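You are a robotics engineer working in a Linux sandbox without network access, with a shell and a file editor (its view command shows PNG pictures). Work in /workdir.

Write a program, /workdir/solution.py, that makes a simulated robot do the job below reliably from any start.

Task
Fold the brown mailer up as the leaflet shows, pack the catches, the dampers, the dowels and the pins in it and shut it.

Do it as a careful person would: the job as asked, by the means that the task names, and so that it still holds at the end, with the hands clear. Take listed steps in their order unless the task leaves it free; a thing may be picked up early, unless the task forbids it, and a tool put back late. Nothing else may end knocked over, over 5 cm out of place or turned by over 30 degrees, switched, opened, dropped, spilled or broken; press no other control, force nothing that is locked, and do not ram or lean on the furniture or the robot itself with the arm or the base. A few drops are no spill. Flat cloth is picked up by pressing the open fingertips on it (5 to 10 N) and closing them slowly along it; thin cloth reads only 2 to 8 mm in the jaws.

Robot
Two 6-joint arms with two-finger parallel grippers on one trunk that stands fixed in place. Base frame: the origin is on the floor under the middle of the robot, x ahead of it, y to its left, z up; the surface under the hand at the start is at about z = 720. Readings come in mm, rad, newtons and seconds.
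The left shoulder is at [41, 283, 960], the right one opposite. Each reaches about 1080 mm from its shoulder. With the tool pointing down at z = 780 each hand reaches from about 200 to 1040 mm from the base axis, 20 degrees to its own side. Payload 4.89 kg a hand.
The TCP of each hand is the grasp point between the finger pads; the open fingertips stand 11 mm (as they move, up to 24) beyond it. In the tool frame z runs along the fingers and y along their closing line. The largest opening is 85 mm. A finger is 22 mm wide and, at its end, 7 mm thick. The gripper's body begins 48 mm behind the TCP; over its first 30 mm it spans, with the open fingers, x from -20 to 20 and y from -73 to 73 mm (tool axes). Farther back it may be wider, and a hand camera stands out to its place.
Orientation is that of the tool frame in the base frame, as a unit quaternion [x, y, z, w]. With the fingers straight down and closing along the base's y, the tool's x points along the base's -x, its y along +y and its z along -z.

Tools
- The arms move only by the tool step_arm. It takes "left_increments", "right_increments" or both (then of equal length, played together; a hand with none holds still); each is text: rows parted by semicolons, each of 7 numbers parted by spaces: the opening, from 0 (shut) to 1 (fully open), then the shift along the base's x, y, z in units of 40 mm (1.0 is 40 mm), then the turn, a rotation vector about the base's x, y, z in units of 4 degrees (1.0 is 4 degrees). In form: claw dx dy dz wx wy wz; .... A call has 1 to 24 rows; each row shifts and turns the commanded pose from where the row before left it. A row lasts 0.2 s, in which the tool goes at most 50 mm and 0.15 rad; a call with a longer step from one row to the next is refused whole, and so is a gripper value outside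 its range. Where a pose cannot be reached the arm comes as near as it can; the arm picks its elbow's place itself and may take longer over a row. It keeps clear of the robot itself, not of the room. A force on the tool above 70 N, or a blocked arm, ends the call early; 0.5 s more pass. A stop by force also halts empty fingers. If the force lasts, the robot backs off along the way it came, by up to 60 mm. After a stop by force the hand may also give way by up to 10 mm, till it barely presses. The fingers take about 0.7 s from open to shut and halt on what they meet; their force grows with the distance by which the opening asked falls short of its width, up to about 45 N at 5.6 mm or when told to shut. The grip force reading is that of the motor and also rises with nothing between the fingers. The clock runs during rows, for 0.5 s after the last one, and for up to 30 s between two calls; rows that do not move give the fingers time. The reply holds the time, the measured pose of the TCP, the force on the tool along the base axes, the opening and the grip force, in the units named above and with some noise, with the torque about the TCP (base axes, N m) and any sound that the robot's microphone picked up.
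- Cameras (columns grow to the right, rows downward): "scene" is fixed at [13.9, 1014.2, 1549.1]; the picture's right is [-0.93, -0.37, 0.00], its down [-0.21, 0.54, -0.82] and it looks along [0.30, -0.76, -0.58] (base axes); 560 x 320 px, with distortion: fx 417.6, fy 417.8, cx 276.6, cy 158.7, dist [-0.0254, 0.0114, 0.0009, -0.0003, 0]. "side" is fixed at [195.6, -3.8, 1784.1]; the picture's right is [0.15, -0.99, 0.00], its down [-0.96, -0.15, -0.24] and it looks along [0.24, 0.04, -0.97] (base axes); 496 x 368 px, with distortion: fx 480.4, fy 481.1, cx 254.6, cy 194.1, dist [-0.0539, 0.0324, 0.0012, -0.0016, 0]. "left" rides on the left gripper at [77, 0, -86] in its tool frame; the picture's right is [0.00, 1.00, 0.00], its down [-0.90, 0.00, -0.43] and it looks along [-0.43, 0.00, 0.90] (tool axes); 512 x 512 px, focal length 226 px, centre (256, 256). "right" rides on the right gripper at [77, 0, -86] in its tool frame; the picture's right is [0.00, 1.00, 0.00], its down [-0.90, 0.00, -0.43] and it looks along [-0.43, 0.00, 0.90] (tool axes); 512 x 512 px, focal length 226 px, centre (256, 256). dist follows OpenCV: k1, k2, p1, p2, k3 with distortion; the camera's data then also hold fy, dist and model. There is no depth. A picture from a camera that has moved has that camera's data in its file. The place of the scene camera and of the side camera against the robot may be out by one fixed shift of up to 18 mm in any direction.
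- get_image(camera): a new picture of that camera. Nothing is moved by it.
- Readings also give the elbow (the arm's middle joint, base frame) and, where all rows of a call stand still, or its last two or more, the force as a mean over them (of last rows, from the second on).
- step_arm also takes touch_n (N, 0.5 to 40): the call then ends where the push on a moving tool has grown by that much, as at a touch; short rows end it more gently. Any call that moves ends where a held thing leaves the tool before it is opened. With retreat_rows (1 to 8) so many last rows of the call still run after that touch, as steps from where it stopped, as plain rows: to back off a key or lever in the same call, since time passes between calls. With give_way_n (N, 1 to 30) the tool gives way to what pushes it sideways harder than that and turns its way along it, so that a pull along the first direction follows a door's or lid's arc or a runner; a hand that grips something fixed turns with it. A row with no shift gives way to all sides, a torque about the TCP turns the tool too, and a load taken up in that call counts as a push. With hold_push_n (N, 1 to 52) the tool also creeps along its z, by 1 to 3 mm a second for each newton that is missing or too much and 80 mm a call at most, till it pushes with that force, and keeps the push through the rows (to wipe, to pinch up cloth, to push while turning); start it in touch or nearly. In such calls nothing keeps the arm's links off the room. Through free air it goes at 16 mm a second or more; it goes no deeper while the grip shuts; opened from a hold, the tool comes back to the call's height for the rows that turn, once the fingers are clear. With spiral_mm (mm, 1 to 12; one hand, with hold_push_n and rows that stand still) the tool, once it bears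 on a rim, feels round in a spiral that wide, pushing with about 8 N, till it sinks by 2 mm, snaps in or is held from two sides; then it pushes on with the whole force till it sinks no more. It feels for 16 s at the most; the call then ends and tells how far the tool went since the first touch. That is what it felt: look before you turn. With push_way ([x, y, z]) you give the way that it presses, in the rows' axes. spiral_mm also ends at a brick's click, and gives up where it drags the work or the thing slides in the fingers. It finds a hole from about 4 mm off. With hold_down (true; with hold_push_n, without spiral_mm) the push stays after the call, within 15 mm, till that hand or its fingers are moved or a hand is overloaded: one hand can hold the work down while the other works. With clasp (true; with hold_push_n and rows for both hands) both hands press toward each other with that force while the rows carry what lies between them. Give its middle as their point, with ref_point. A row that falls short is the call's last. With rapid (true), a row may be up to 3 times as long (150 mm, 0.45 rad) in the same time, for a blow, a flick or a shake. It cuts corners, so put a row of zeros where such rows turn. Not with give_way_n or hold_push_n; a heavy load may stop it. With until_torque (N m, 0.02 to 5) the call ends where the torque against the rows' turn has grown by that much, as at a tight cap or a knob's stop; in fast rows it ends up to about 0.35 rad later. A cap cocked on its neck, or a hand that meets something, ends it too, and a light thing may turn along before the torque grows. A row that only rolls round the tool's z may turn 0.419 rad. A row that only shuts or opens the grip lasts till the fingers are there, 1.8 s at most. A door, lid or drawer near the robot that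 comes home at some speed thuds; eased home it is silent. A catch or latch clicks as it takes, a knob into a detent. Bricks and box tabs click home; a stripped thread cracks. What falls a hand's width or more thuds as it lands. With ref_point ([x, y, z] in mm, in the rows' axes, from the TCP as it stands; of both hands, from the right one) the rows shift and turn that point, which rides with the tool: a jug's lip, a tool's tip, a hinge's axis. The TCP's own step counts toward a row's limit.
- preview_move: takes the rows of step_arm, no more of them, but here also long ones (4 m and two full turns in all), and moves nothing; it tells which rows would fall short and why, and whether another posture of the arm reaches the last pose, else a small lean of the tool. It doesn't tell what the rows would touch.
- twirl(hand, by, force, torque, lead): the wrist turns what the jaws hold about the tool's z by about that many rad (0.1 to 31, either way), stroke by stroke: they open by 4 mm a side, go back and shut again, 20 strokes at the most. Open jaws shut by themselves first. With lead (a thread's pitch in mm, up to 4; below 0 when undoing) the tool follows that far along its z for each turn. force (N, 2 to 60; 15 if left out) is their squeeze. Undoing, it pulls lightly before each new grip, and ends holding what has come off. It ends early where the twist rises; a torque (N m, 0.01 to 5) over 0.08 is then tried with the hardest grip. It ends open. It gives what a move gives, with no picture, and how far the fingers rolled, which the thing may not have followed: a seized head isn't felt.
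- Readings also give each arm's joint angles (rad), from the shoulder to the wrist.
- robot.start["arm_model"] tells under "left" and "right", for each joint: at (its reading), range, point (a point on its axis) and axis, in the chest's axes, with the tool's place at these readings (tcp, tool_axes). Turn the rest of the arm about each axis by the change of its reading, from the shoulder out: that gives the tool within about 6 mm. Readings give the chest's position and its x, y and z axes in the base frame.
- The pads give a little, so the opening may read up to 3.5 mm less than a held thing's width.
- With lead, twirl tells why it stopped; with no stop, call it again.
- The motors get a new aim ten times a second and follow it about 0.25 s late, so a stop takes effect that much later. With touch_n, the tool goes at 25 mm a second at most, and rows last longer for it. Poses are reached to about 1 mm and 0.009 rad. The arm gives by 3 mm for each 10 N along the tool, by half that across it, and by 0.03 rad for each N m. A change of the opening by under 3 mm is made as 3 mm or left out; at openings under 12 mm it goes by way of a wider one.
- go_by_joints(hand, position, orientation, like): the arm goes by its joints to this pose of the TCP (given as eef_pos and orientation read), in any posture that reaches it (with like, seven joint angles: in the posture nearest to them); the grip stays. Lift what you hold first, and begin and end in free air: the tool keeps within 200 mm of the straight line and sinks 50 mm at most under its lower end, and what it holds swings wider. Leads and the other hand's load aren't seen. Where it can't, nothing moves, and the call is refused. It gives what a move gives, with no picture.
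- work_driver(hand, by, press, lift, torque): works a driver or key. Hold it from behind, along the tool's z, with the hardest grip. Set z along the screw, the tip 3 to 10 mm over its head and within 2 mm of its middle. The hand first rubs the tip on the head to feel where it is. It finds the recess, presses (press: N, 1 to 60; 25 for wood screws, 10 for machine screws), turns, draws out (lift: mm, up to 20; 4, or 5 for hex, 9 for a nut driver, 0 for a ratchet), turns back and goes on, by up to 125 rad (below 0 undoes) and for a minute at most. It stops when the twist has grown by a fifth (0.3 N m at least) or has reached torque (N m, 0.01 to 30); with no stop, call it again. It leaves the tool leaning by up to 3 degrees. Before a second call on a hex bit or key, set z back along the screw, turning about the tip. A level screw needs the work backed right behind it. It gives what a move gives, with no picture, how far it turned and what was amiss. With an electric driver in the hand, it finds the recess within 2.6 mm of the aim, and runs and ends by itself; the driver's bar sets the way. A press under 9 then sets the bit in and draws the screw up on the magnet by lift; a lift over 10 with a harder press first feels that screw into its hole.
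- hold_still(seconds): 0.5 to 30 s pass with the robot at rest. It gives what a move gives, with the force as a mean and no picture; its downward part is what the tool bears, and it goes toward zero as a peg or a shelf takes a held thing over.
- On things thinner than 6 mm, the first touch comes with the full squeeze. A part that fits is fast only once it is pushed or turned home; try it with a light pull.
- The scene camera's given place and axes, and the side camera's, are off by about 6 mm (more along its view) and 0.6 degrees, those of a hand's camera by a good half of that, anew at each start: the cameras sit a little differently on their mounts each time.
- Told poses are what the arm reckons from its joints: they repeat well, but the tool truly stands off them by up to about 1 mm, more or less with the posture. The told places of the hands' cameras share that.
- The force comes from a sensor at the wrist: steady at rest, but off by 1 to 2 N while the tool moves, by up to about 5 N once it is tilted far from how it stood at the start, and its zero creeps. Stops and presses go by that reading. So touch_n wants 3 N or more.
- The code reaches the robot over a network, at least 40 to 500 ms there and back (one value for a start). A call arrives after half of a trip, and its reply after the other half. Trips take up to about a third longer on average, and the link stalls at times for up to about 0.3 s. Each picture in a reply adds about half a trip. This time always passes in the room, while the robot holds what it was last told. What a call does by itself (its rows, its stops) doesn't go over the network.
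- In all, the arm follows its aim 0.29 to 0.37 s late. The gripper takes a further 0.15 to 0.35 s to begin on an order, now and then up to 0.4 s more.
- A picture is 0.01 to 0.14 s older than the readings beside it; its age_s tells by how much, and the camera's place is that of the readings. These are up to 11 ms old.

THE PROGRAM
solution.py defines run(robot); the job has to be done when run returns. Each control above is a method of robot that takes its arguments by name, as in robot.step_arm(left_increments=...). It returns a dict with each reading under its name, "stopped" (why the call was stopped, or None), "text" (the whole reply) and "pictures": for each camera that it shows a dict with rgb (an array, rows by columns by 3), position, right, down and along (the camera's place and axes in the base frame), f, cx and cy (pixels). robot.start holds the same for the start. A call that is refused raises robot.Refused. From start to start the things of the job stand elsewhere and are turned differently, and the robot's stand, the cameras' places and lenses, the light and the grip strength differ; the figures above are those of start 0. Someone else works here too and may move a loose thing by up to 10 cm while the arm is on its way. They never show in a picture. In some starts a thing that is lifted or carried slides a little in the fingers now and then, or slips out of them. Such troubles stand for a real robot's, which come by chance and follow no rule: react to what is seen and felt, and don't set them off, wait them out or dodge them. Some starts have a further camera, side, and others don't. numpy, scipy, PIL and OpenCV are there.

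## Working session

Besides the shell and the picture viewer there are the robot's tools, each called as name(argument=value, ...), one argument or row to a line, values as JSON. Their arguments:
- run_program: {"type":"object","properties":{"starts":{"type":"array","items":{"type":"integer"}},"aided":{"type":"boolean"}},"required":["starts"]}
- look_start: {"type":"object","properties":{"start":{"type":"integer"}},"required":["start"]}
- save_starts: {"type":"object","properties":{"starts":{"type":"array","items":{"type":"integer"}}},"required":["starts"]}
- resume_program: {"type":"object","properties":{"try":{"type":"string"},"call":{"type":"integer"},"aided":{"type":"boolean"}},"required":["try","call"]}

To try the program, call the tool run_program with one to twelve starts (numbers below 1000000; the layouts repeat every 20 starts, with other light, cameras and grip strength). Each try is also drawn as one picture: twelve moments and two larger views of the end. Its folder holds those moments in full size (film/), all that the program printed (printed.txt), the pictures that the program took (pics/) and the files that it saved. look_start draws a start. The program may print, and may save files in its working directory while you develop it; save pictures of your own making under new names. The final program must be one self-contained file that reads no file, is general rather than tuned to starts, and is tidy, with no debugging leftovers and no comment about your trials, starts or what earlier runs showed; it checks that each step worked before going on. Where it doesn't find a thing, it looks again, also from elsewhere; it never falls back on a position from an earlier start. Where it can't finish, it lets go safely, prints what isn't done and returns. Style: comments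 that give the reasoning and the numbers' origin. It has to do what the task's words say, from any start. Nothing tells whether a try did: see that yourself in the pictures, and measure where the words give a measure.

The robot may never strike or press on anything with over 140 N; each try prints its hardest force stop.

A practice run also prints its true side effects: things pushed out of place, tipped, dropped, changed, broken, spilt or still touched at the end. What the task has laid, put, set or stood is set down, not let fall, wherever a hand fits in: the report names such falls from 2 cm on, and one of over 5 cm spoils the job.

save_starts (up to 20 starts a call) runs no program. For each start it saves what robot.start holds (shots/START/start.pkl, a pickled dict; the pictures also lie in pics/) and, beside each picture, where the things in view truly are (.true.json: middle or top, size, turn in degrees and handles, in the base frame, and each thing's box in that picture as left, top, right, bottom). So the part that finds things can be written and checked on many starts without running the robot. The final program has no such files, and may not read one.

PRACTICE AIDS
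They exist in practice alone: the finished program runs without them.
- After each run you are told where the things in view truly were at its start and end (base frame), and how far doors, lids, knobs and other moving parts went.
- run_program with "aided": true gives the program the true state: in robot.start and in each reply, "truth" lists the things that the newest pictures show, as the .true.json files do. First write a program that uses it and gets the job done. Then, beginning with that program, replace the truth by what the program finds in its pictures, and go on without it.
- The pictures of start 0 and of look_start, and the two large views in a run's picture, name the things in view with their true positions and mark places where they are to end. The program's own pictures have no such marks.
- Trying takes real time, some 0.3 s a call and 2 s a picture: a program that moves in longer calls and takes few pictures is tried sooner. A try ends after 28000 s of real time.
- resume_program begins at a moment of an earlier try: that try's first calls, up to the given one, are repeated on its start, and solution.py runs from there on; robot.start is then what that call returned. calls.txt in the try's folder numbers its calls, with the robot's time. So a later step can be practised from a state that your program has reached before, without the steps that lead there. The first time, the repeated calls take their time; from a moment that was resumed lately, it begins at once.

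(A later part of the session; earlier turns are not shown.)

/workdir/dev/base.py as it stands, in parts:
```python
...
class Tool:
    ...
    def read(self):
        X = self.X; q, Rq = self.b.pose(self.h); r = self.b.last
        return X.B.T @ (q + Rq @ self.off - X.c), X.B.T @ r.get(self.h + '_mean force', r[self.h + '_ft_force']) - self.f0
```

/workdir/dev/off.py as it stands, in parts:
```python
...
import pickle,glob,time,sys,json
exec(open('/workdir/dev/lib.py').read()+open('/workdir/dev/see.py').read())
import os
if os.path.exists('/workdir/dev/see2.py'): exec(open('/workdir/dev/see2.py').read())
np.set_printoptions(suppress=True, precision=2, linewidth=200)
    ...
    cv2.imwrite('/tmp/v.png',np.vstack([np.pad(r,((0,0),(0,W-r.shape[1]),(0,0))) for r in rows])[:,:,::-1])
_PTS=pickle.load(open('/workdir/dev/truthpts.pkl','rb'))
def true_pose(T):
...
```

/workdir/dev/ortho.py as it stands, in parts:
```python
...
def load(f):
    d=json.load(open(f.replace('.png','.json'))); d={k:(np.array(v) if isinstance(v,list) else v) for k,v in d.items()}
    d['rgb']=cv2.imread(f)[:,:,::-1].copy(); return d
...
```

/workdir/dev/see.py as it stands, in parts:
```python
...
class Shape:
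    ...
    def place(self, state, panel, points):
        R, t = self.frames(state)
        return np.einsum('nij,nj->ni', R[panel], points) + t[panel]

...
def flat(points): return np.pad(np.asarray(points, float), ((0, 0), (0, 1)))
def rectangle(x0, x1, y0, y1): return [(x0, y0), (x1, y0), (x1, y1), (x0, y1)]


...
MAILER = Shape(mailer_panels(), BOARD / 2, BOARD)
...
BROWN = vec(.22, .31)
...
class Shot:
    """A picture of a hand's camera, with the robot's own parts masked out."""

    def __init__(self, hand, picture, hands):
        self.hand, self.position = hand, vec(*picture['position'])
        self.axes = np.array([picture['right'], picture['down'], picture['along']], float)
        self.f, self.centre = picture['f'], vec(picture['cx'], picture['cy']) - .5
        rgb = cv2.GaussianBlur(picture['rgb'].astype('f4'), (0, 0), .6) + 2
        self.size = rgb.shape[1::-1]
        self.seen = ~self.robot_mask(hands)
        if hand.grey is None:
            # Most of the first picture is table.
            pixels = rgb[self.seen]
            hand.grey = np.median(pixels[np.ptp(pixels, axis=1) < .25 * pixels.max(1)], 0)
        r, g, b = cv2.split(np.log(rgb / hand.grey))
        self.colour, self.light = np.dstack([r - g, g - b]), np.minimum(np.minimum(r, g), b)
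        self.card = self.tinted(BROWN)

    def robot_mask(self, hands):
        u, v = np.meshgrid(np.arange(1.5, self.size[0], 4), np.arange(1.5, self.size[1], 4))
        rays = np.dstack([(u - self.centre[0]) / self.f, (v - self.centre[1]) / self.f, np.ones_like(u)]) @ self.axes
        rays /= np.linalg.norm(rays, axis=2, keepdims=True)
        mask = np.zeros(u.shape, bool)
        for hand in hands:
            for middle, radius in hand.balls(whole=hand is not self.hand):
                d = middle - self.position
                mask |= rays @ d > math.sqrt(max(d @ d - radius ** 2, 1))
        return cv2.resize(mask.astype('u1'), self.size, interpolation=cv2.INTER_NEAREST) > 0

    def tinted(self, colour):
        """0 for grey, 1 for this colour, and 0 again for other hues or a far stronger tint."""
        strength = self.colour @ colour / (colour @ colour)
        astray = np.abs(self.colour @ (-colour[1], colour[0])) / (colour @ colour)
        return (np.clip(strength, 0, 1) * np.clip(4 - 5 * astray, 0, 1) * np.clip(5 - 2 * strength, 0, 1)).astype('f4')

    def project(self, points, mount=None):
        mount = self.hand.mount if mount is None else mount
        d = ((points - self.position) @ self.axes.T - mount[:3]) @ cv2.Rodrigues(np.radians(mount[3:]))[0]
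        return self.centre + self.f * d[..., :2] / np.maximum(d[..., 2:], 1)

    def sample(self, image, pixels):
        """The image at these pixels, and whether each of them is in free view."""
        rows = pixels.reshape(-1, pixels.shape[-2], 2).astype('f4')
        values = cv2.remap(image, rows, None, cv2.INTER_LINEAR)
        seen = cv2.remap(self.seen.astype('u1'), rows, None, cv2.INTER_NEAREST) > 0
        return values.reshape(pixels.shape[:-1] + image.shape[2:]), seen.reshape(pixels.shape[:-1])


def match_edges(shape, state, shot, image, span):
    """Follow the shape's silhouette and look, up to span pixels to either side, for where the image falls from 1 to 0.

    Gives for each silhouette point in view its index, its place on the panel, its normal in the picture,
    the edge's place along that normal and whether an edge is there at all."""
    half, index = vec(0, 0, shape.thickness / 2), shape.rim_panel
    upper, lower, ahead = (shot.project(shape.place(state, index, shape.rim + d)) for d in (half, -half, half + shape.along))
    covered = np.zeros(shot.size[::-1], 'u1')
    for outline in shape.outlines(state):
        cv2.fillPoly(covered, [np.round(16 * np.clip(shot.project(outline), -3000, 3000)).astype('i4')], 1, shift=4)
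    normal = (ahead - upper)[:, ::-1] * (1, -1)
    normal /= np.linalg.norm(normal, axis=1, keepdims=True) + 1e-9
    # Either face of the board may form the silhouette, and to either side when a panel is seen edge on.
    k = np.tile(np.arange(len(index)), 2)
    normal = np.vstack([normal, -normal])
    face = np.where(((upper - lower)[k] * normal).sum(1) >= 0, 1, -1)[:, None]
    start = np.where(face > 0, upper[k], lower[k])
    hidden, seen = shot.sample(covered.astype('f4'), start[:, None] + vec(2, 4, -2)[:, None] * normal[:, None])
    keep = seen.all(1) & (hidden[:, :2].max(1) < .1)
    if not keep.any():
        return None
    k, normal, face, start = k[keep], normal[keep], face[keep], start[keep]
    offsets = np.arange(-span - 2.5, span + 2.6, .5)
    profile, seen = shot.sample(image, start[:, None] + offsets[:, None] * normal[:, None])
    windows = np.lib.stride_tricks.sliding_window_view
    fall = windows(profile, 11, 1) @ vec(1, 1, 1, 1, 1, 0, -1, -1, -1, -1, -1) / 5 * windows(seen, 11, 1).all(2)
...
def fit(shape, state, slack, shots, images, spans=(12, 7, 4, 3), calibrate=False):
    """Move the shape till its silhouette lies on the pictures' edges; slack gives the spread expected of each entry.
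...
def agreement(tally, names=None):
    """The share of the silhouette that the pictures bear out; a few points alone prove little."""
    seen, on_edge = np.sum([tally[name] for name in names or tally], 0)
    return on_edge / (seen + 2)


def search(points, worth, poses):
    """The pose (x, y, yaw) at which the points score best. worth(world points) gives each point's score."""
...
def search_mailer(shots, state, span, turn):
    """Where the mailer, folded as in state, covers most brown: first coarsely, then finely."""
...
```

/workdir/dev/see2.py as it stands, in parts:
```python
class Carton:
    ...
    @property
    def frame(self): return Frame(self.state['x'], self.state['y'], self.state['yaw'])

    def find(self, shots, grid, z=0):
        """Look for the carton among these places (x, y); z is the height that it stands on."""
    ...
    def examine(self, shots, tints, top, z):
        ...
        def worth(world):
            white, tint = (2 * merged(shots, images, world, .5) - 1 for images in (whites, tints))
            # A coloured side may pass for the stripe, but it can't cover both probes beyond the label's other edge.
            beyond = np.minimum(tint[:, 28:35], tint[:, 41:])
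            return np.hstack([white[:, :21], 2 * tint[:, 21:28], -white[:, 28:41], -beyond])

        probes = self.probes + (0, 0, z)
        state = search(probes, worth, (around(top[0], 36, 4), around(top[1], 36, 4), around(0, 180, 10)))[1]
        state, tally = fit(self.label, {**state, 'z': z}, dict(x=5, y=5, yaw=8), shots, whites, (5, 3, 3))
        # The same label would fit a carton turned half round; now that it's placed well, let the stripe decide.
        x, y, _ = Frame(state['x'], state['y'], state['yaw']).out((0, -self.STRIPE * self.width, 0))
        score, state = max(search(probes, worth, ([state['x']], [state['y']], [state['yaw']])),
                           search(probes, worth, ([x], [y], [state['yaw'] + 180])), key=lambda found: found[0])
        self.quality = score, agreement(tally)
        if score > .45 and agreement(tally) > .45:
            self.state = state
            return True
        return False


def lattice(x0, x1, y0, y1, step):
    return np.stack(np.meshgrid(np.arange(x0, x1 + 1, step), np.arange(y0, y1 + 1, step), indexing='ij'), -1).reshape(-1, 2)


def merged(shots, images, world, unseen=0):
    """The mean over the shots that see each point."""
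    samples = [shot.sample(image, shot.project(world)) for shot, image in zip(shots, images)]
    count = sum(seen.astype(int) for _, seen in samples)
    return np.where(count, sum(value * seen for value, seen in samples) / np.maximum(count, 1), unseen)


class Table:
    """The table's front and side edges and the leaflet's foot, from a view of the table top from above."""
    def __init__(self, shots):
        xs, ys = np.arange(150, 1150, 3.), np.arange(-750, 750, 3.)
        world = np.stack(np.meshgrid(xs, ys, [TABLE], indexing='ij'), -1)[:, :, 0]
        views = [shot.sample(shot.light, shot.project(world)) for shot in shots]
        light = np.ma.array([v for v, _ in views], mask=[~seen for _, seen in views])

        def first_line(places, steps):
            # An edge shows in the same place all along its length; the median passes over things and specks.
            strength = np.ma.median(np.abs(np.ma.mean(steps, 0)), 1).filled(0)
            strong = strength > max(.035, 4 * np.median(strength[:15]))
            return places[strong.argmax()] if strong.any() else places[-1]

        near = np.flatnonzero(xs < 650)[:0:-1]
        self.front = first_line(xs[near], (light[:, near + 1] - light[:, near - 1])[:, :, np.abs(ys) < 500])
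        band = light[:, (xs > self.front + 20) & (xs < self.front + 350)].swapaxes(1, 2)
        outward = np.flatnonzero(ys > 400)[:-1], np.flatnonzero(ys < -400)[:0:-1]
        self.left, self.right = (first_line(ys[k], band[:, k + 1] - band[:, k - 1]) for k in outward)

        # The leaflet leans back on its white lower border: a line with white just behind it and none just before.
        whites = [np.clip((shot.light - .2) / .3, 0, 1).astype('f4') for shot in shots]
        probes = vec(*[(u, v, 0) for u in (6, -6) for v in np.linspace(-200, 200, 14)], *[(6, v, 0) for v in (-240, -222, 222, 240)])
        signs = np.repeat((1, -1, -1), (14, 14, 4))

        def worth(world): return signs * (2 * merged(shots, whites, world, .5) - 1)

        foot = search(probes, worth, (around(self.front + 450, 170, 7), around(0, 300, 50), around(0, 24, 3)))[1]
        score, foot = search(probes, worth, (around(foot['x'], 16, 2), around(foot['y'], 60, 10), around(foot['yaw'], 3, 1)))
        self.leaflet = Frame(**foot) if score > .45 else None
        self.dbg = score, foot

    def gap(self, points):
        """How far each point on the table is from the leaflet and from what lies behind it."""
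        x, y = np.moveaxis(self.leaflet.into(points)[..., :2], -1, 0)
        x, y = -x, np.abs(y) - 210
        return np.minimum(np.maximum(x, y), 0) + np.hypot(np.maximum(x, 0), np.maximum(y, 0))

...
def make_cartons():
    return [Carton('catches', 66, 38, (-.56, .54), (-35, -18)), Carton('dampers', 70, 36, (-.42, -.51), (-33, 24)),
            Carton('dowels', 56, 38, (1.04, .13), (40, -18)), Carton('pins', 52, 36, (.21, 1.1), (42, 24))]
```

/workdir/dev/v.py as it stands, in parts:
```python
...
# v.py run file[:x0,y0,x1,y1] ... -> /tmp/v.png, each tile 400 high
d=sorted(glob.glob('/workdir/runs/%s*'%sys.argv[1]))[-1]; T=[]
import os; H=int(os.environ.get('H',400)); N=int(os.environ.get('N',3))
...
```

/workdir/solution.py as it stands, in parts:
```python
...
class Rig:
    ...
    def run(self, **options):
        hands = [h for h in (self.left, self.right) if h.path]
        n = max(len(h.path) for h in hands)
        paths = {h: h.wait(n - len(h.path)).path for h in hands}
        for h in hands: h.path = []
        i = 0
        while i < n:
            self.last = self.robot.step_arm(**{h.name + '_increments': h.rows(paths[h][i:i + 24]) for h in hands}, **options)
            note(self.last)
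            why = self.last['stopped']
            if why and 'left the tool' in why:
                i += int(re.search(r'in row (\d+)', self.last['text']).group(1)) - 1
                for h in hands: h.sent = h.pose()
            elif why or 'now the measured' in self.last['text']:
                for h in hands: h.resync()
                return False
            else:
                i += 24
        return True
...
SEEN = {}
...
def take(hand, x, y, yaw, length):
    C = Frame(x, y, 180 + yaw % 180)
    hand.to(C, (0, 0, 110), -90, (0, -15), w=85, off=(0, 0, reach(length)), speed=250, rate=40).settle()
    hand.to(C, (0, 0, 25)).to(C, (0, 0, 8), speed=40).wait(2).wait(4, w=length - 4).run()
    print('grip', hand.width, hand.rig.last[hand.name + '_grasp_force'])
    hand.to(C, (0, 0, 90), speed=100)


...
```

View /tmp/v.png

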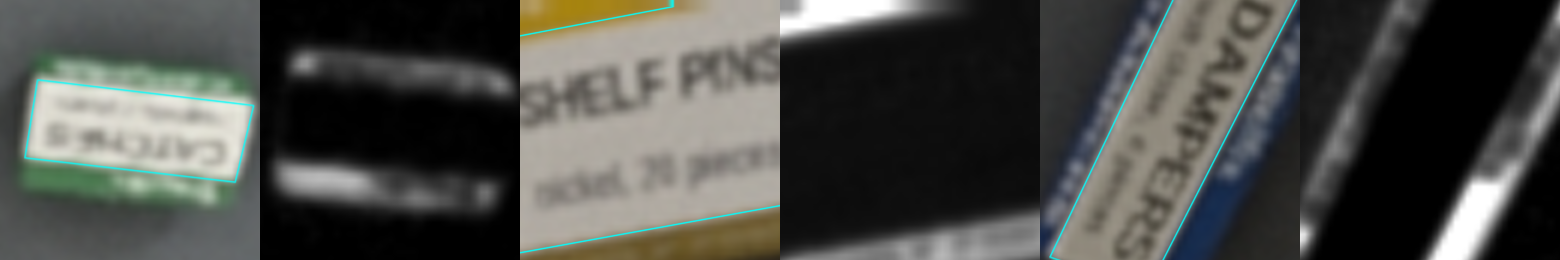

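```bash
mkdir -p /workdir/src; cd /workdir
cat > src/a_base.py <<'E'
"""Fold the brown mailer as its leaflet shows, pack the four cartons in it and shut it.

Lengths are in mm, angles in degrees, forces in newtons. Most moves are given in the mailer's frame: its origin is the
middle of the floor panel, on the table; y runs toward the lid, x to the right of that. Everything is found with the
two hand cameras, which every start has. The sizes of the things and of the gripper were measured in pictures.

Folded card springs back: a crease keeps about 0.58 x (largest angle - 11). So each one is bent well past its goal.
"""
import math
import re

import cv2
import numpy as np
from scipy.spatial.transform import Rotation

TABLE = 720.0
BOARD = 2.7
# Points of the tool frame by which moves are given.
END = (0, 0, 24)              # the end of the shut fingers
BALL = 3.0                    # the radius to which a fingertip is rounded
TIP = (0, 0, 24 - BALL)       # the middle of that rounding
KNOB = (0, 0, 15)             # the middle of the shut fingers, where they reach their full thickness


class Snag(Exception):
    """A move or a check has failed."""


def need(condition, complaint):
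    if not condition:
        raise Snag(complaint)


def sin(a): return math.sin(math.radians(a))
def cos(a): return math.cos(math.radians(a))
def vec(*a): return np.array(a, float)
def polar(r, a): return vec(r * cos(a), r * sin(a))
def wrap(a): return (a + 180) % 360 - 180
def turn_z(a): return np.array([(cos(a), -sin(a), 0), (sin(a), cos(a), 0), (0, 0, 1)])


def attitude(spin, lean_x, lean_y):
    """The tool's axes when it points down with its camera toward azimuth spin, and its body then leans along x and y."""
    upright = np.column_stack([(cos(spin), sin(spin), 0), (sin(spin), -cos(spin), 0), (0, 0, -1)])
    return Rotation.from_rotvec(np.radians([-lean_y, lean_x, 0])).as_matrix() @ upright


def reach(opening):
    """How far the fingertips stand beyond the TCP. They swing on 57 mm links: 24 mm when shut, 11 mm when open."""
    return math.sqrt(57 ** 2 - (opening / 2 - 6) ** 2) - 32.7


def hand_rods(opening):
    """Rods (one end, other end, radius) in the tool frame that cover the fingers, and those that cover the rest."""
    half, tip = opening / 2, reach(opening)
    fingers = [((0, 0, -62), (0, 0, -70), 24)]
    for s in (-1, 1):
        fingers += [((0, s * (half + 6), tip - 5), (0, s * (half + 6), tip - 38), 14),
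                    ((0, s * (half + 14), tip - 46), (0, s * 46, -64), 20),
                    ((0, s * half, tip - 42), (0, s * 13, -60), 19)]
    return fingers, [((-30, 0, -102), (82, 0, -102), 30), ((0, 0, -130), (0, 0, -300), 56)]


def balls(rods, p, R):
    """The rods as rows of balls (middle, radius), with the tool at p and R."""
    return [(p + R @ middle, r) for a, b, r in rods for middle in np.linspace(a, b, int(2 * math.dist(a, b) / r) + 2)]


class Frame:
    """A place and heading on the table top."""

    def __init__(self, x, y, yaw, **_):
        self.origin, self.yaw, self.R = vec(x, y, TABLE), yaw, turn_z(yaw)

    def out(self, points): return self.origin + np.asarray(points, float) @ self.R.T
    def into(self, points): return (np.asarray(points, float) - self.origin) @ self.R


BASE = Frame(0, 0, 0)


# ---------------------------------------------------------------- moving the arms

class Hand:
    """Collects a path of commanded poses, one for each row of 0.2 s, till it is run."""

    def __init__(self, rig, name, side):
        self.rig, self.name, self.side = rig, name, side      # side: the sign of the mailer's x on which it works
        self.path, self.angles, self.w, self.point = [], vec(180, 0, 0), self.width, vec(*END)
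        self.zero = np.zeros(3)
        self.grey, self.mount = None, np.zeros(6)             # the table's colour in its camera; that camera's error
        self.resync()

    @property
    def width(self): return self.rig.last[self.name + '_width']

    @property
    def other(self): return self.rig.left if self is self.rig.right else self.rig.right

    def pose(self):
        last = self.rig.last
        return vec(*last[self.name + '_eef_pos']), Rotation.from_quat(last[self.name + '_orientation']).as_matrix()

    def resync(self):
        """Take the measured pose for the commanded one, as the robot does after a stop or on letting go of a load."""
        self.p, self.R = self.sent = self.pose()
        return self.read_angles()

    def read_angles(self):
        axis = np.cross([0, 0, 1], -self.R[:, 2])
        axis *= math.atan2(np.linalg.norm(axis), -self.R[2, 2]) / max(np.linalg.norm(axis), 1e-9)
        x = Rotation.from_rotvec(-axis).apply(self.R[:, 0])
        spin = self.angles[0] + wrap(math.degrees(math.atan2(x[1], x[0])) - self.angles[0])
        self.angles = vec(spin, math.degrees(axis[1]), -math.degrees(axis[0]))
        return self

    def step(self, p, R, w):
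        self.p, self.R = p, R
        self.path.append((p, R, w))

    def to(self, frame, place, spin=None, lean=None, w=None, point=None, speed=150, rate=35, steps=None):
        """Take a point of the tool straight to a place; spin and lean are those of attitude(), in this frame.

        The opening w changes at once, or along the way if the number of steps is given."""
        w_before, start, goal = self.w, self.angles, self.angles.copy()
        if w is not None:
            self.w = w
        if point is not None:
            self.point = vec(*point)
        if spin is not None:
            goal[0] = (spin + frame.yaw) % 360                # the wrist's range has its middle at 180
        if lean is not None:
            goal[1:] = frame.R[:2, :2] @ lean
        a, b = self.p + self.R @ self.point, frame.out(place)
        turn = abs(goal[0] - start[0]) + np.linalg.norm(goal[1:] - start[1:])
        n = steps or max(1, math.ceil(max(np.linalg.norm(b - a) / speed, turn / rate) / .2 - 1e-6))
        for k in range(1, n + 1):
            R = attitude(*(start + (goal - start) * k / n))
            self.step(a + (b - a) * k / n - R @ self.point, R, w_before + (self.w - w_before) * k / n if steps else self.w)
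        self.angles = goal
        return self

    def by(self, frame, shift, **how): return self.to(frame, self.aim(frame) + shift, **how)

    def swing(self, frame, pivot, turn, rate=20):
        """Turn the whole hand about a pivot by a rotation vector."""
        pivot, turn, p, R = frame.out(pivot), frame.R @ turn, self.p, self.R
        n = math.ceil(np.linalg.norm(turn) / (.2 * rate))
        for k in range(1, n + 1):
            part = Rotation.from_rotvec(turn * k / n, degrees=True).as_matrix()
            self.step(pivot + part @ (p - pivot), part @ R, self.w)
        return self.read_angles()

    def wait(self, rows=2, w=None):
        if w is not None:
            self.w = w
        self.path += [(self.p, self.R, self.w)] * rows
        return self

    def run(self, **options):
        self.rig.run(**options)
        return self

    def rest(self):
        """Run the path and two more rows, in which the arm catches up."""
        return self.wait().run()

    def settle(self): return self.rest().resync()

    def rows(self, poses):
        """The text for step_arm. Each row makes up for the rounding of the one before."""
        text = []
        for p, R, w in poses:
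            shift = np.round((p - self.sent[0]) / 40, 3)
            twist = np.round(Rotation.from_matrix(R @ self.sent[1].T).as_rotvec(degrees=True) / 4, 3)
            self.sent = self.sent[0] + shift * 40, Rotation.from_rotvec(twist * 4, degrees=True).as_matrix() @ self.sent[1]
            text.append(' '.join('%.3f' % v for v in (min(w / 85, 1), *shift, *twist)))
        return '; '.join(text)

    def aim(self, frame): return frame.into(self.p + self.R @ self.point)

    def at(self, frame):
        p, R = self.pose()
        return frame.into(p + R @ self.point)

    def raw_force(self):
        last = self.rig.last
        return vec(*last.get(self.name + '_mean force', last[self.name + '_ft_force']))

    def tare(self):
        self.zero = self.raw_force()
        return self

    def force(self, frame): return (self.raw_force() - self.zero) @ frame.R

    def can_reach(self, place, R):
        """The wrist, 290 mm up the tool, has to keep 285 mm from the arm's base and within 920; a margin is added."""
        wrist = place - 290 * R[:, 2]
        return 305 < math.dist(wrist[:2], (60, -420 * self.side)) < 880 and place[0] > 235


class Rig:
    def __init__(self, robot):
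        self.robot, self.last, self.clicks = robot, robot.start, 0
        self.hands = self.left, self.right = Hand(self, 'left', -1), Hand(self, 'right', 1)

    def run(self, carrying=False, **options):
        """Play the hands' paths together. A stop raises Snag, unless it is a touch that was asked for."""
        hands = [hand for hand in self.hands if hand.path]
        n = max((len(hand.path) for hand in hands), default=0)
        paths = {hand: hand.wait(n - len(hand.path)).path for hand in hands}
        for hand in hands:
            hand.path = []
        done = 0
        while done < n:
            rows = {hand.name + '_increments': hand.rows(paths[hand][done:done + 24]) for hand in hands}
            self.last = self.robot.step_arm(**rows, **options)
            note(self.last)  #D
            why, text = self.last['stopped'], self.last['text']
            self.clicks += sum(line.count('click') for line in text.splitlines() if line.startswith('heard'))
            if why and 'left the tool' in why and not carrying:
                # Card that slides off a finger counts as a thing lost; the rest of the path still holds.
                done += int(re.search(r'in row (\d+)', text).group(1)) - 1
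                for hand in hands:
                    hand.sent = hand.pose()
            elif why or 'now the measured' in text:
                for hand in hands:
                    hand.resync()
                need(why and 'touch' in why and 'touch_n' in options, why or 'a pose was out of reach')
                return
            else:
                done += 24

    def shoot(self, *hands):
        return [Shot(hand, self.robot.get_image(camera=hand.name)['pictures'][hand.name]) for hand in hands or self.hands]
E
python3 - <<'E'
s=open('/workdir/dev/see.py').read(); t=open('/workdir/dev/see2.py').read()
s=s.replace("def __init__(self, hand, picture, hands):","def __init__(self, hand, picture):").replace("self.robot_mask(hands)","self.robot_mask()").replace("def robot_mask(self, hands):","def robot_mask(self):")
s=s.replace("""        for hand in hands:
            for middle, radius in hand.balls(whole=hand is not self.hand):
                d = middle - self.position
                mask |= rays @ d > math.sqrt(max(d @ d - radius ** 2, 1))
""","""        hand, other = self.hand, self.hand.other
        p, R = other.pose()
        forearm = (0, 0, -310), (hand.rig.last[other.name + '_elbow'] - p) @ R, 110
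        parts = balls(hand_rods(hand.width)[0], *hand.pose()) + balls(sum(hand_rods(other.width), [forearm]), p, R)
        for middle, radius in parts:
            d = middle - self.position
            mask |= rays @ d > math.sqrt(max(d @ d - radius ** 2, 1))
""")
s=s.replace("""        self.card = self.tinted(BROWN)
""","""        self.card = self.tinted(BROWN)
        self.rgb = picture['rgb']  #D
""")
s=s.replace("""    def sample(self, image, pixels):""","""    def silhouette(self, shape, state):
        covered = np.zeros(self.size[::-1], 'f4')
        for outline in shape.outlines(state):
            cv2.fillPoly(covered, [np.round(16 * np.clip(self.project(outline), -3000, 3000)).astype('i4')], 1, shift=4)
        return covered

    def sample(self, image, pixels):""")
s=s.replace("""    covered = np.zeros(shot.size[::-1], 'u1')
    for outline in shape.outlines(state):
        cv2.fillPoly(covered, [np.round(16 * np.clip(shot.project(outline), -3000, 3000)).astype('i4')], 1, shift=4)
""","")
s=s.replace("shot.sample(covered.astype('f4'), start[:, None] + vec(2, 4, -2)","shot.sample(shot.silhouette(shape, state), start[:, None] + vec(2, 4, -2)")
s=s.replace("""    def project(self, points, mount=None):
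        mount = self.hand.mount if mount is None else mount
""","""    def project(self, points):
        mount = self.hand.mount
""")
s+='''

def scan_fold(shots, state, name, angles):
    """The angle of one crease at which the mailer's silhouette takes in most brown and least else."""
    gains = [(shot.card - .5) * shot.seen for shot in shots]

    def worth(angle):
        # Where the pictures can't tell, the expected angle stays: each degree from it costs a pixel.
        return sum((shot.silhouette(MAILER, {**state, name: angle}) * gain).sum()
                   for shot, gain in zip(shots, gains)) - .5 * abs(angle - state.get(name, 0))

    return max(angles, key=worth)
'''
t=t.replace("white, tint = (2 * merged(shots, images, world, .5) - 1 for images in (whites, tints))","white = 2 * merged(shots, whites, world, .5) - 1\n            tint = np.minimum(3 * merged(shots, tints, world, 1 / 3) - 1, 1)      # white print thins the stripe's colour")
t=t.replace("return Frame(self.state['x'], self.state['y'], self.state['yaw'])","return Frame(**self.state)").replace("Frame(state['x'], state['y'], state['yaw'])","Frame(**state)")
t=t.replace("        self.quality = score, agreement(tally)\n","        self.quality = score, agreement(tally)  #D\n").replace("        self.dbg = score, foot\n","        self.dbg = score, foot  #D\n")
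t=t.replace("self.leaflet = Frame(**foot) if score > .45 else None","self.leaflet, self.found = Frame(**foot), score > .45 and self.front > 160")
t=t.replace("""        x, y = np.moveaxis(self.leaflet.into(points)[..., :2], -1, 0)
        x, y = -x, np.abs(y) - 210
""","""        x, y, z = np.moveaxis(self.leaflet.into(points), -1, 0)
        # It is 420 wide (its ends are known to about 20), and goes back by 0.5 for each mm of height.
        x, y = (.5 * z - x) * np.where(z > 5, .9, 1), np.abs(y) - 230
""").replace("How far each point on the table is from","How far each point is from")
open('/workdir/src/b_see.py','w').write(s+t)
E
cat > src/c_lay.py <<'E'


# ---------------------------------------------------------------- the scene, and laying the blank ready

HULL = flat(cv2.convexHull(np.vstack(MAILER.outlines(dict(x=0, y=0, yaw=0)))[:, :2].astype('f4'))[:, 0])
HUB = vec(0, 45, 0)           # the middle of the smallest circle round the blank
PLACE = dict(x=8, y=8, yaw=4)


def distances(places, outlines):
    """How far each place lies outside the nearest of these outlines."""
    outlines = [outline[:, :2].astype('f4') for outline in outlines]
    return vec(*(min(-cv2.pointPolygonTest(outline, (x, y), True) for outline in outlines) for x, y in places))


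class Scene:
    """What is known of the table, the mailer and the cartons."""

    def __init__(self, robot):
        self.rig = Rig(robot)
        self.left, self.right = self.hands = self.rig.hands
        self.cartons, self.packed = make_cartons(), set()
        self.state = self.table = self.bench = self.stand = self.holder = None

    @property
    def box(self): return Frame(**self.state)

    def overlook(self, x, y, turn, lean=0, z=320):
        """Pictures from high above, with the cameras turned outward by this much. The leaflet is 265 high."""
        for hand in self.hands:
            here = hand.aim(BASE)
            hand.to(BASE, (*here[:2], max(here[2], 290)), speed=220)
            hand.to(BASE, (x, -hand.side * y, z), 180 + hand.side * turn, (0, -hand.side * lean), 85, END, 220).wait()
        self.rig.run()
        return self.rig.shoot()

    def survey(self):
        """Find everything. The blank also serves to calibrate the cameras, seen with them turned three ways."""
        shots = []
        for x, y in ((0, 0), (-60, 90), (70, -40)):
            shots += self.overlook(450 + x, 220 + y, 0) + self.overlook(560 + x, 190 + y, -90, 20, 300)
            shots += self.overlook(640 + x, 220 + y, 90)
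            state = search_mailer(shots[-6:], dict(x=540, y=0, yaw=0), 260, 180)
            self.state, tally = fit(MAILER, state, PLACE, shots, [s.card for s in shots], (12, 7, 4, 3, 3), calibrate=True)
            self.table = Table(shots)
            missing = [c.name for c in self.cartons if not c.find(shots, self.table.places(6))]
            missing += ['mailer'] * (agreement(tally) < .7) + ['leaflet'] * (not self.table.found)
            trace(self, 'survey', tally, shots); print(self.left.mount, self.right.mount, self.table.front, self.table.left, self.table.right, vec(*self.table.dbg[1].values()), missing)  #D
            if not missing:
                return self.choose_bench()
        raise Snag('cannot find the ' + ', '.join(missing))

    def choose_bench(self):
        """The blank is folded between the arms, lid away from the robot, its front edge 25 mm onto the table.

        Low, leaning hands clear the chest from x = 275 on (the floor's middle at 384), and easily from 430 on."""
        nearest = max(self.table.front + 134, 384)

        def cost(place):
            x, y = place
            gap = self.table.gap(Frame(x, y, -90).out(HULL)).min()
            return 5 * max(0, 16 - gap) + .1 * abs(y) + .3 * abs(x - max(nearest, 430))

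        x, y = min(lattice(nearest, nearest + 50, -80, 80, 5), key=cost)
        # With its lid up the mailer needs less room behind, and then stands at the easy distance.
        self.bench, self.stand = Frame(x, y, -90), Frame(max(x, 430), y, -90)
        print('bench', x, y, self.table.gap(self.bench.out(HULL)).min())  #D

    def review(self):
        """Find the flat blank and the cartons anew: any of them may have been moved."""
        shots = []
        for x, y, turn in ((190, 250, 90), (130, 220, 0), (330, 330, 90)):
            shots += self.overlook(max(self.table.front + x, 450), y, turn)
            state = search_mailer(shots, self.state, 140, 60)
            state, tally = fit(MAILER, state, PLACE, shots, [s.card for s in shots])
            missing = [c.name for c in self.cartons if not c.find(shots, self.table.places(6))]
            trace(self, 'review', tally, shots, state)  #D
            if agreement(tally) > .7:
                self.state = state
                if not missing:
                    return
        raise Snag('cannot find the ' + ', '.join(missing or ['mailer']))

    # ------------------------------------------------------------ cartons

    def hand_for(self, place): return self.left if place[1] > self.bench.origin[1] else self.right

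    def fits(self, hand, frame, spin, lean, place=(0, 0, 8)):
        """Can the open hand stand at a carton like this, clear of the leaflet and of the robot itself?"""
        R = frame.R @ attitude(spin, *polar(lean, spin))
        tip = frame.out(place)
        middles, radii = zip(*balls(sum(hand_rods(85), []), tip - 16 * R[:, 2], R))
        return hand.can_reach(tip, R) and (self.table.gap(np.array(middles)) > radii).all()

    @staticmethod
    def grip_frame(carton):
        """The carton's frame, turned so that a hand with spin -90 has its camera on the robot's side."""
        return Frame(carton.state['x'], carton.state['y'], 180 + carton.state['yaw'] % 180)

    def spot(self, carton):
        """Look at a carton from straight above, where its coloured sides don't show, till it is seen lying there."""
        for _ in range(4):
            frame = self.grip_frame(carton)
            hand = self.hand_for(frame.origin)
            lean = next((lean for lean in (0, -15, -30, 15) if self.fits(hand, frame, -90, lean, (0, 77 + 2 * lean, 130))), 0)
            self.travel(hand, frame, (0, 77 + 2 * lean, 130), -90, (0, -lean), 85).settle()
            near = self.table.places(5)
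            near = near[np.linalg.norm(near - frame.origin[:2], axis=1) < 160]
            if not carton.find(self.rig.shoot(hand), near):
                x = self.table.front + 150
                need(any(carton.find(self.overlook(max(x, 450), y, turn), self.table.places(6))
                         for y, turn in ((300, 90), (330, 0), (180, 0))), 'cannot find the ' + carton.name)
            elif math.dist(frame.origin, carton.frame.origin) < 20:
                trace_carton(self, carton)  #D
                return hand
        raise Snag('the %s will not lie still' % carton.name)

    def travel(self, hand, frame, place, spin, lean, w):
        """Go over everything to a place: the upright lid is 215 high, and the leaflet 265."""
        hand.point = vec(*END)
        here, there = hand.aim(BASE), BASE.into(frame.out(place))
        if math.dist(here[:2], there[:2]) > 130:
            hand.to(BASE, (*here[:2], max(here[2], 290)), speed=220)
            hand.to(frame, (*place[:2], 290), spin, lean, w, speed=220)
        return hand.to(frame, place, spin, lean, w)

    def take(self, hand, carton, lean):
        """Grip a carton by its ends, the fingertips 10 mm down its sides, and lift it over the others."""
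        frame = self.grip_frame(carton)
        hand.to(frame, (0, 0, 60), -90, (0, -lean), min(carton.length + 20, 85), (0, 0, reach(carton.length)))
        hand.to(frame, (0, 0, 28), speed=80).settle()
        hand.to(frame, (0, 0, 8), speed=15).wait().run(touch_n=8)
        if hand.at(frame)[2] < 10:
            # 6 mm short of the width gives the full squeeze.
            hand.wait(5, carton.length - 7).run()
            print('grip', carton.name, hand.width, self.rig.last[hand.name + '_grasp_force'])  #D
            if self.holds(hand, carton):
                hand.to(frame, (0, 0, 36), speed=60)
                return True
            hand.wait(4, 85).settle()
        hand.to(frame, (0, 0, 100))
        return False

    @staticmethod
    def holds(hand, carton): return abs(hand.width - carton.length) < 3.6

    def carry(self, hand, carton):
        """Run the path with a carton in the hand, and tell whether it is still there."""
        try:
            hand.wait().run(carrying=True)
        except Snag:
            if self.holds(hand, carton) and 'left the tool' not in str(self.rig.last['stopped']):
                raise
        if self.holds(hand, carton):
            return True
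        hand.by(BASE, (0, 0, 70)).run()
        return False

    def keep_free(self, path):
        """Outlines that the blank sweeps on its way, and those in which the hands work low or round the upright lid."""
        outlines = [frame.out(HULL) for frame in path]
        # The blank goes 74 mm toward the robot while its back wall is folded.
        outlines += [self.bench.out(HULL), self.bench.out(HULL - (0, 74, 0)), self.stand.out(HULL)]
        return outlines + [self.stand.out(flat(rectangle(-340, 340, -70, 40))),
                           self.stand.out(flat([(-255, 0), (255, 0), (255, 110), (190, 175), (-190, 175), (-255, 110)]))]

    def in_the_way(self, carton, outlines):
        frame = self.grip_frame(carton)
        # No carton reaches farther than 40 mm from its middle.
        return (distances([frame.origin[:2]], outlines)[0] < 50
                or not self.fits(self.hand_for(frame.origin), frame, -90, 15))

    def park(self, carton, outlines):
        """Set a carton down on the nearest free place from which it can be packed."""
        hand = self.spot(carton)
        start = self.grip_frame(carton)
        lean = next((lean for lean in (0, 15, -15, -30) if self.fits(hand, start, -90, lean)), 0)
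        places = self.table.places(20, 75)
        for other in self.cartons:
            if other is not carton:
                places = places[np.linalg.norm(places - other.frame.origin[:2], axis=1) > 110]
        places = sorted(places[distances(places, outlines) > 65], key=lambda place: math.dist(place, start.origin[:2]))
        goals = (Frame(x, y, -90) for x, y in places if self.hand_for((x, y)) is hand)
        goal = next((goal for goal in goals if self.table.gap(np.linspace(start.origin, goal.origin, 9)[2:]).min() > 70
                     and all(self.fits(hand, goal, -90, angle) for angle in (lean, 20))), None)
        need(goal, 'no free place for the ' + carton.name)
        print('park', carton.name, start.origin[:2], goal.origin[:2], lean)  #D
        if self.take(hand, carton, lean) and self.carry(hand.to(goal, (0, 0, 36), -90, (0, -lean)), carton):
            hand.to(goal, (0, 0, 18), speed=40).run(carrying=True)
            hand.to(goal, (0, 0, 7.5), speed=10).wait().run(touch_n=6)
            hand.wait(4, min(carton.length + 16, 85)).settle().by(BASE, (0, 0, 80))
            carton.state = dict(x=goal.origin[0], y=goal.origin[1], yaw=goal.yaw)

    # ------------------------------------------------------------ sliding the blank

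    def plan_slide(self):
        """Frames that take the blank to the bench, drawn toward the robot wherever the leaflet is in the way."""
        start, goal = self.box, self.bench
        turn, shift = wrap(goal.yaw - start.yaw), goal.out(HUB) - start.out(HUB)
        n = math.ceil(max(abs(turn) / 3, np.linalg.norm(shift) / 10))
        gap = min(14, *(self.table.gap(frame.out(HULL)).min() - 1 for frame in (start, goal)))

        def frame(k, pull):
            yaw = start.yaw + turn * k / n
            return Frame(*(start.out(HUB) + shift * k / n - turn_z(yaw) @ HUB)[:2] - (pull, 0), yaw)

        pulls = [next(pull for pull in range(0, 400, 2) if self.table.gap(frame(k, pull).out(HULL)).min() >= gap)
                 for k in range(n + 1)]
        return [frame(k, pull) for k, pull in enumerate(pulls)]

    @staticmethod
    def nook(hand, frame, corner, play):
        """Where a shut, upright finger stands between an ear and a side wall; the hands take opposite corners.

        Its camera points outward. At the board's height it is 22 by 18 mm, rounded by 3."""
        a, b = abs(sin(frame.yaw)), abs(cos(frame.yaw))
        return -hand.side * vec(*corner) * (144.5 + 8 * a + 6 * b + 3 + play, 55 + 8 * b + 6 * a + 3 + play)

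    def stroke(self, path, corner):
        """The part of the path that the hands can do in these corners without crossing or leaving the table."""
        for k, frame in enumerate(path):
            left, right = tips = [frame.out((*self.nook(hand, frame, corner, 8), 0)) for hand in self.hands]
            if (left[1] - right[1] < 110 or min(left[0], right[0]) < self.table.front + 8
                    or not all(hand.can_reach(tip, attitude(180, 0, 0)) for hand, tip in zip(self.hands, tips))):
                return path[:k]
        return path

    def slide(self, path):
        """Cage the blank between two fingertips, with play so that it isn't squeezed, and move it along."""
        corner = max(((1, 1), (1, -1), (-1, 1), (-1, -1)), key=lambda corner: len(self.stroke(path, corner)))
        path = self.stroke(path, corner)
        print('stroke', corner, len(path), path and vec(*path[-1].origin[:2], path[-1].yaw))  #D
        need(len(path) > 1, 'cannot get at the blank')

        def both(frame, play, heights, **how):
            for hand, z in zip(self.hands, heights):
                hand.to(frame, (*self.nook(hand, frame, corner, play), z), **how)

        start = path[0]
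        for hand in self.hands:
            self.travel(hand, start, (*self.nook(hand, start, corner, 7), 70), 180 + 90 * hand.side - start.yaw, (0, 0), 0).wait()
        self.rig.run()
        shots = self.rig.shoot()
        self.state, tally = fit(MAILER, self.state, PLACE, shots, [s.card for s in shots])
        trace(self, 'cage', tally, shots)  #D
        if agreement(tally) < .6 or math.dist(self.box.origin, start.origin) > 8:
            return
        # Feel for the table: a fingertip 2 mm over it would ride up on the board.
        start = self.box
        both(start, 7, (20, 20), speed=80)
        both(start, 7, (5, 5), speed=25)
        both(start, 7, (-2, -2), speed=5)
        self.left.wait(), self.right.rest()
        heights = [hand.at(start)[2] + .4 for hand in self.hands]
        print('table', vec(*heights))  #D
        if max(heights) < 2.6:
            both(start, 7, heights, steps=1)
            both(start, 1.5, heights, steps=2)
            for before, frame in zip(path, path[1:]):
                both(frame, 1.5, heights, steps=math.ceil(math.dist(before.origin, frame.origin) / 14))
            both(path[-1], 5, heights, steps=2)
        for hand in self.hands:
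            hand.by(BASE, (0, 0, 40), speed=80)
        self.rig.run()

    def lay_out(self):
        """Bring the blank to the bench, and first the cartons out of its way."""
        for _ in range(12):
            ready = math.dist(self.box.origin, self.bench.origin) < 8 and abs(wrap(self.box.yaw + 90)) < 4
            path = [self.box] if ready else self.plan_slide()
            outlines = self.keep_free(path)
            blocking = [carton for carton in self.cartons if self.in_the_way(carton, outlines)]
            if ready and not blocking:
                return
            # The farthest goes first, and so leaves the nearer places to the others.
            for carton in sorted(blocking, key=lambda carton: -abs(carton.state['y'])):
                self.park(carton, outlines)
            if not blocking:
                self.slide(path)
            self.review()
        raise Snag('the blank does not come to its place')
E
cat > src/z_dev.py <<'E'

# ================================================================ DEV
import pickle, base64, zlib, time, traceback
_log = open('log.txt', 'w')
def print(*a):
    _log.write(' '.join(('%.1f' % x if isinstance(x, float) else str(x)) for x in a) + '\n'); _log.flush()
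np.set_printoptions(suppress=True, precision=1, linewidth=200)
CALLS = [0]; SEEN = {}; NEW = set(); AIDED = [False]; NPIC = [0]
class Spy:
    def __init__(self, robot): self.robot = robot; self.start = robot.start; self.Refused = robot.Refused
    def step_arm(self, **k): CALLS[0] += 1; NEW.clear(); return self.robot.step_arm(**k)
    def get_image(self, **k):
        CALLS[0] += 1; r = self.robot.get_image(**k); t = r.get('truth') or []
        for x in (t['things'] if isinstance(t, dict) else t): SEEN[x['name']] = x; NEW.add(x['name']); AIDED[0] = True
        return r
def note(r):
    odd = [l for l in r['text'].split('\n') if l and not l.startswith(('t:', 'left_', 'right_', 'chest', 'left joints', 'right joints', 'stops so'))]
    if odd: print('NOTE #%d' % CALLS[0], str(odd)[:200])
def short(n): return ''.join(w[0] for w in n.replace('brown mailer ', '').split()).upper()
def abbr(k): return k[0].upper() + k[1] if isinstance(k, str) else 'LR'[k[1] > 0] + ''.join(w[0] for w in k[0].split())
def true_pose():
    a = []; b = []
    for (n, k), p in TRUTHPTS.items():
        t = SEEN.get(('brown mailer ' + n).strip())
        if t and t['name'] in NEW and ((n, k) == ('', 'centre') or k == 'pivot' and n.endswith(('outer wall', 'front wall', 'back wall')) or FLAT[0]):
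            q = t['handles'][0] if k == 'h' else t[k]; a.append(complex(*p)); b.append(complex(*q[:2]))
    m = SEEN.get('brown mailer')
    if len(a) < 3: return m and m['name'] in NEW and (*m['centre'][:2], m['yaw'])
    a = np.array(a); b = np.array(b); r = ((b - b.mean()) * np.conj(a - a.mean())).sum(); r /= abs(r); o = b.mean() - r * a.mean()
    return o.real, o.imag, np.degrees(np.angle(r))
FLAT = [True]
def trace(job, tag, tally, shots, state=None):
    q = state or job.state; FLAT[0] = not any(v for k, v in q.items() if k not in ('x', 'y', 'yaw'))
    t = true_pose() if AIDED[0] else None
    err = t and vec(*Frame(*t).into(Frame(**q).origin)[:2], wrap(q['yaw'] - t[2]))
    est = ' '.join('%s%.0f' % (abbr(k), v) for k, v in q.items() if k not in ('x', 'y', 'yaw') and v and v != 90)
    tru = ' '.join('%s%.0f' % (short(n), SEEN[n]['now']) for n in sorted(NEW) if abs(SEEN[n].get('now', 0)) > 1.5 and abs(SEEN[n]['now'] - 90) > 2.5)
    print('#%d' % CALLS[0], tag, vec(q['x'], q['y'], q['yaw']), 'ag %.2f' % agreement(tally), '' if err is None else err, est, tru and '| ' + tru)
    ims = []
    for sh in shots[-4:]:
        im = sh.rgb.copy(); im[~sh.seen] = im[~sh.seen] * .7 + (0, 0, 40)
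        for o in MAILER.outlines(q): cv2.polylines(im, [np.round(16 * np.clip(sh.project(o), -2000, 2000)).astype('i4')], True, (0, 255, 255), 1, cv2.LINE_AA, 4)
        ims.append(im[:400])
    cv2.imwrite('fit_%03d.jpg' % CALLS[0], np.hstack(ims)[:, :, ::-1])
    pickle.dump((q, [(sh.hand.name, sh.hand.mount, sh.hand.grey, sh.position, sh.axes, sh.f, cv2.imencode('.png', sh.rgb)[1], np.packbits(sh.seen)) for sh in shots], {n: SEEN[n] for n in NEW}), open('fit_%03d.pkl' % CALLS[0], 'wb'))
def trace_carton(job, c):
    t = SEEN.get(c.name) if c.name in NEW else None
    print('#%d' % CALLS[0], c.name, vec(c.state['x'], c.state['y'], c.state['yaw']), 'q %.2f %.2f' % c.quality, vec(*c.frame.into(t['centre']), wrap(t['yaw'] - c.state['yaw']), t['tilt']) if t else '')
def rep(h, X, tag=''):
    print(h.name[0], tag, 'off', h.at(X) - h.aim(X), 'F', h.force(X), 'w', h.width)
def dump(o):
    if isinstance(o, (Hand, Frame, Table, Carton)): return (type(o).__name__, {k: dump(v) for k, v in vars(o).items() if k not in ('rig', 'label', 'probes')})
    return o
def checkpoint(job, i, name):
    print('== %d' % i, name, 'at call', CALLS[0])
    d = {k: dump(v) for k, v in vars(job).items() if k not in ('rig', 'left', 'right', 'hands', 'cartons', 'holder')}
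    pickle.dump((CALLS[0], d, [dump(h) for h in job.hands], [c.state for c in job.cartons], job.holder and job.holder.name), open('cp_%d.pkl' % i, 'wb'))
def restore(job):
    if not RESUME: return 0
    def make(o):
        if isinstance(o, tuple) and o and o[0] in ('Frame', 'Table'):
            x = object.__new__(globals()[o[0]]); vars(x).update({k: make(v) for k, v in o[1].items()}); return x
        return o
    CALLS[0], d, hands, cs, holder = pickle.loads(zlib.decompress(base64.b64decode(RESUME[1])))
    vars(job).update({k: make(v) for k, v in d.items()})
    for h, (_, v) in zip(job.hands, hands): vars(h).update(v)
    for c, s in zip(job.cartons, cs): c.state = s
    job.holder = holder and getattr(job, holder)
    return RESUME[0]
E
cat > src/mk.py <<'E'
# mk.py [final] | [from RUN STAGE] [to STAGE]
import sys,glob,pickle,base64,zlib,re,py_compile
a=sys.argv[1:]; P='/workdir/src/'
s=''.join(open(f).read() for f in sorted(glob.glob(P+'[a-e]_*.py')))
if 'final' in a: s=''.join(l for l in s.splitlines(True) if not l.rstrip().endswith('#D'))
else:
    s+=open(P+'z_dev.py').read()+'TRUTHPTS = %r\n'%{k:tuple(map(float,v.round(1))) for k,v in pickle.load(open('/workdir/dev/truthpts.pkl','rb')).items()}
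    r=None
    if 'from' in a:
        run,i=a[a.index('from')+1:][:2]; d=sorted(glob.glob('/workdir/runs/%s*'%run))[-1]; raw=open(d+'/cp_%s.pkl'%i,'rb').read()
        r=(int(i),base64.b64encode(zlib.compress(raw))); print('resume',d.split('/')[-1],'call',pickle.loads(raw)[0])
    s+='RESUME = %r\nSTOP = %d\n'%(r,int(a[a.index('to')+1]) if 'to' in a else 99)
open('/workdir/solution.py','w').write(s); py_compile.compile('/workdir/solution.py',doraise=True)
E
cat > src/log.sh <<'E'
# log.sh [RUN-prefix] : logs of the last (or given) run
r=${1:-$(ls /workdir/runs | tail -1 | cut -d_ -f1)}
for d in /workdir/runs/${r}*; do echo "--- $(basename $d)"; sed -E 's/\.0?([], ])/\1/g; s/  +/ /g; s/\[ /[/g' $d/log.txt; done
E
```

```text
(no output)
```

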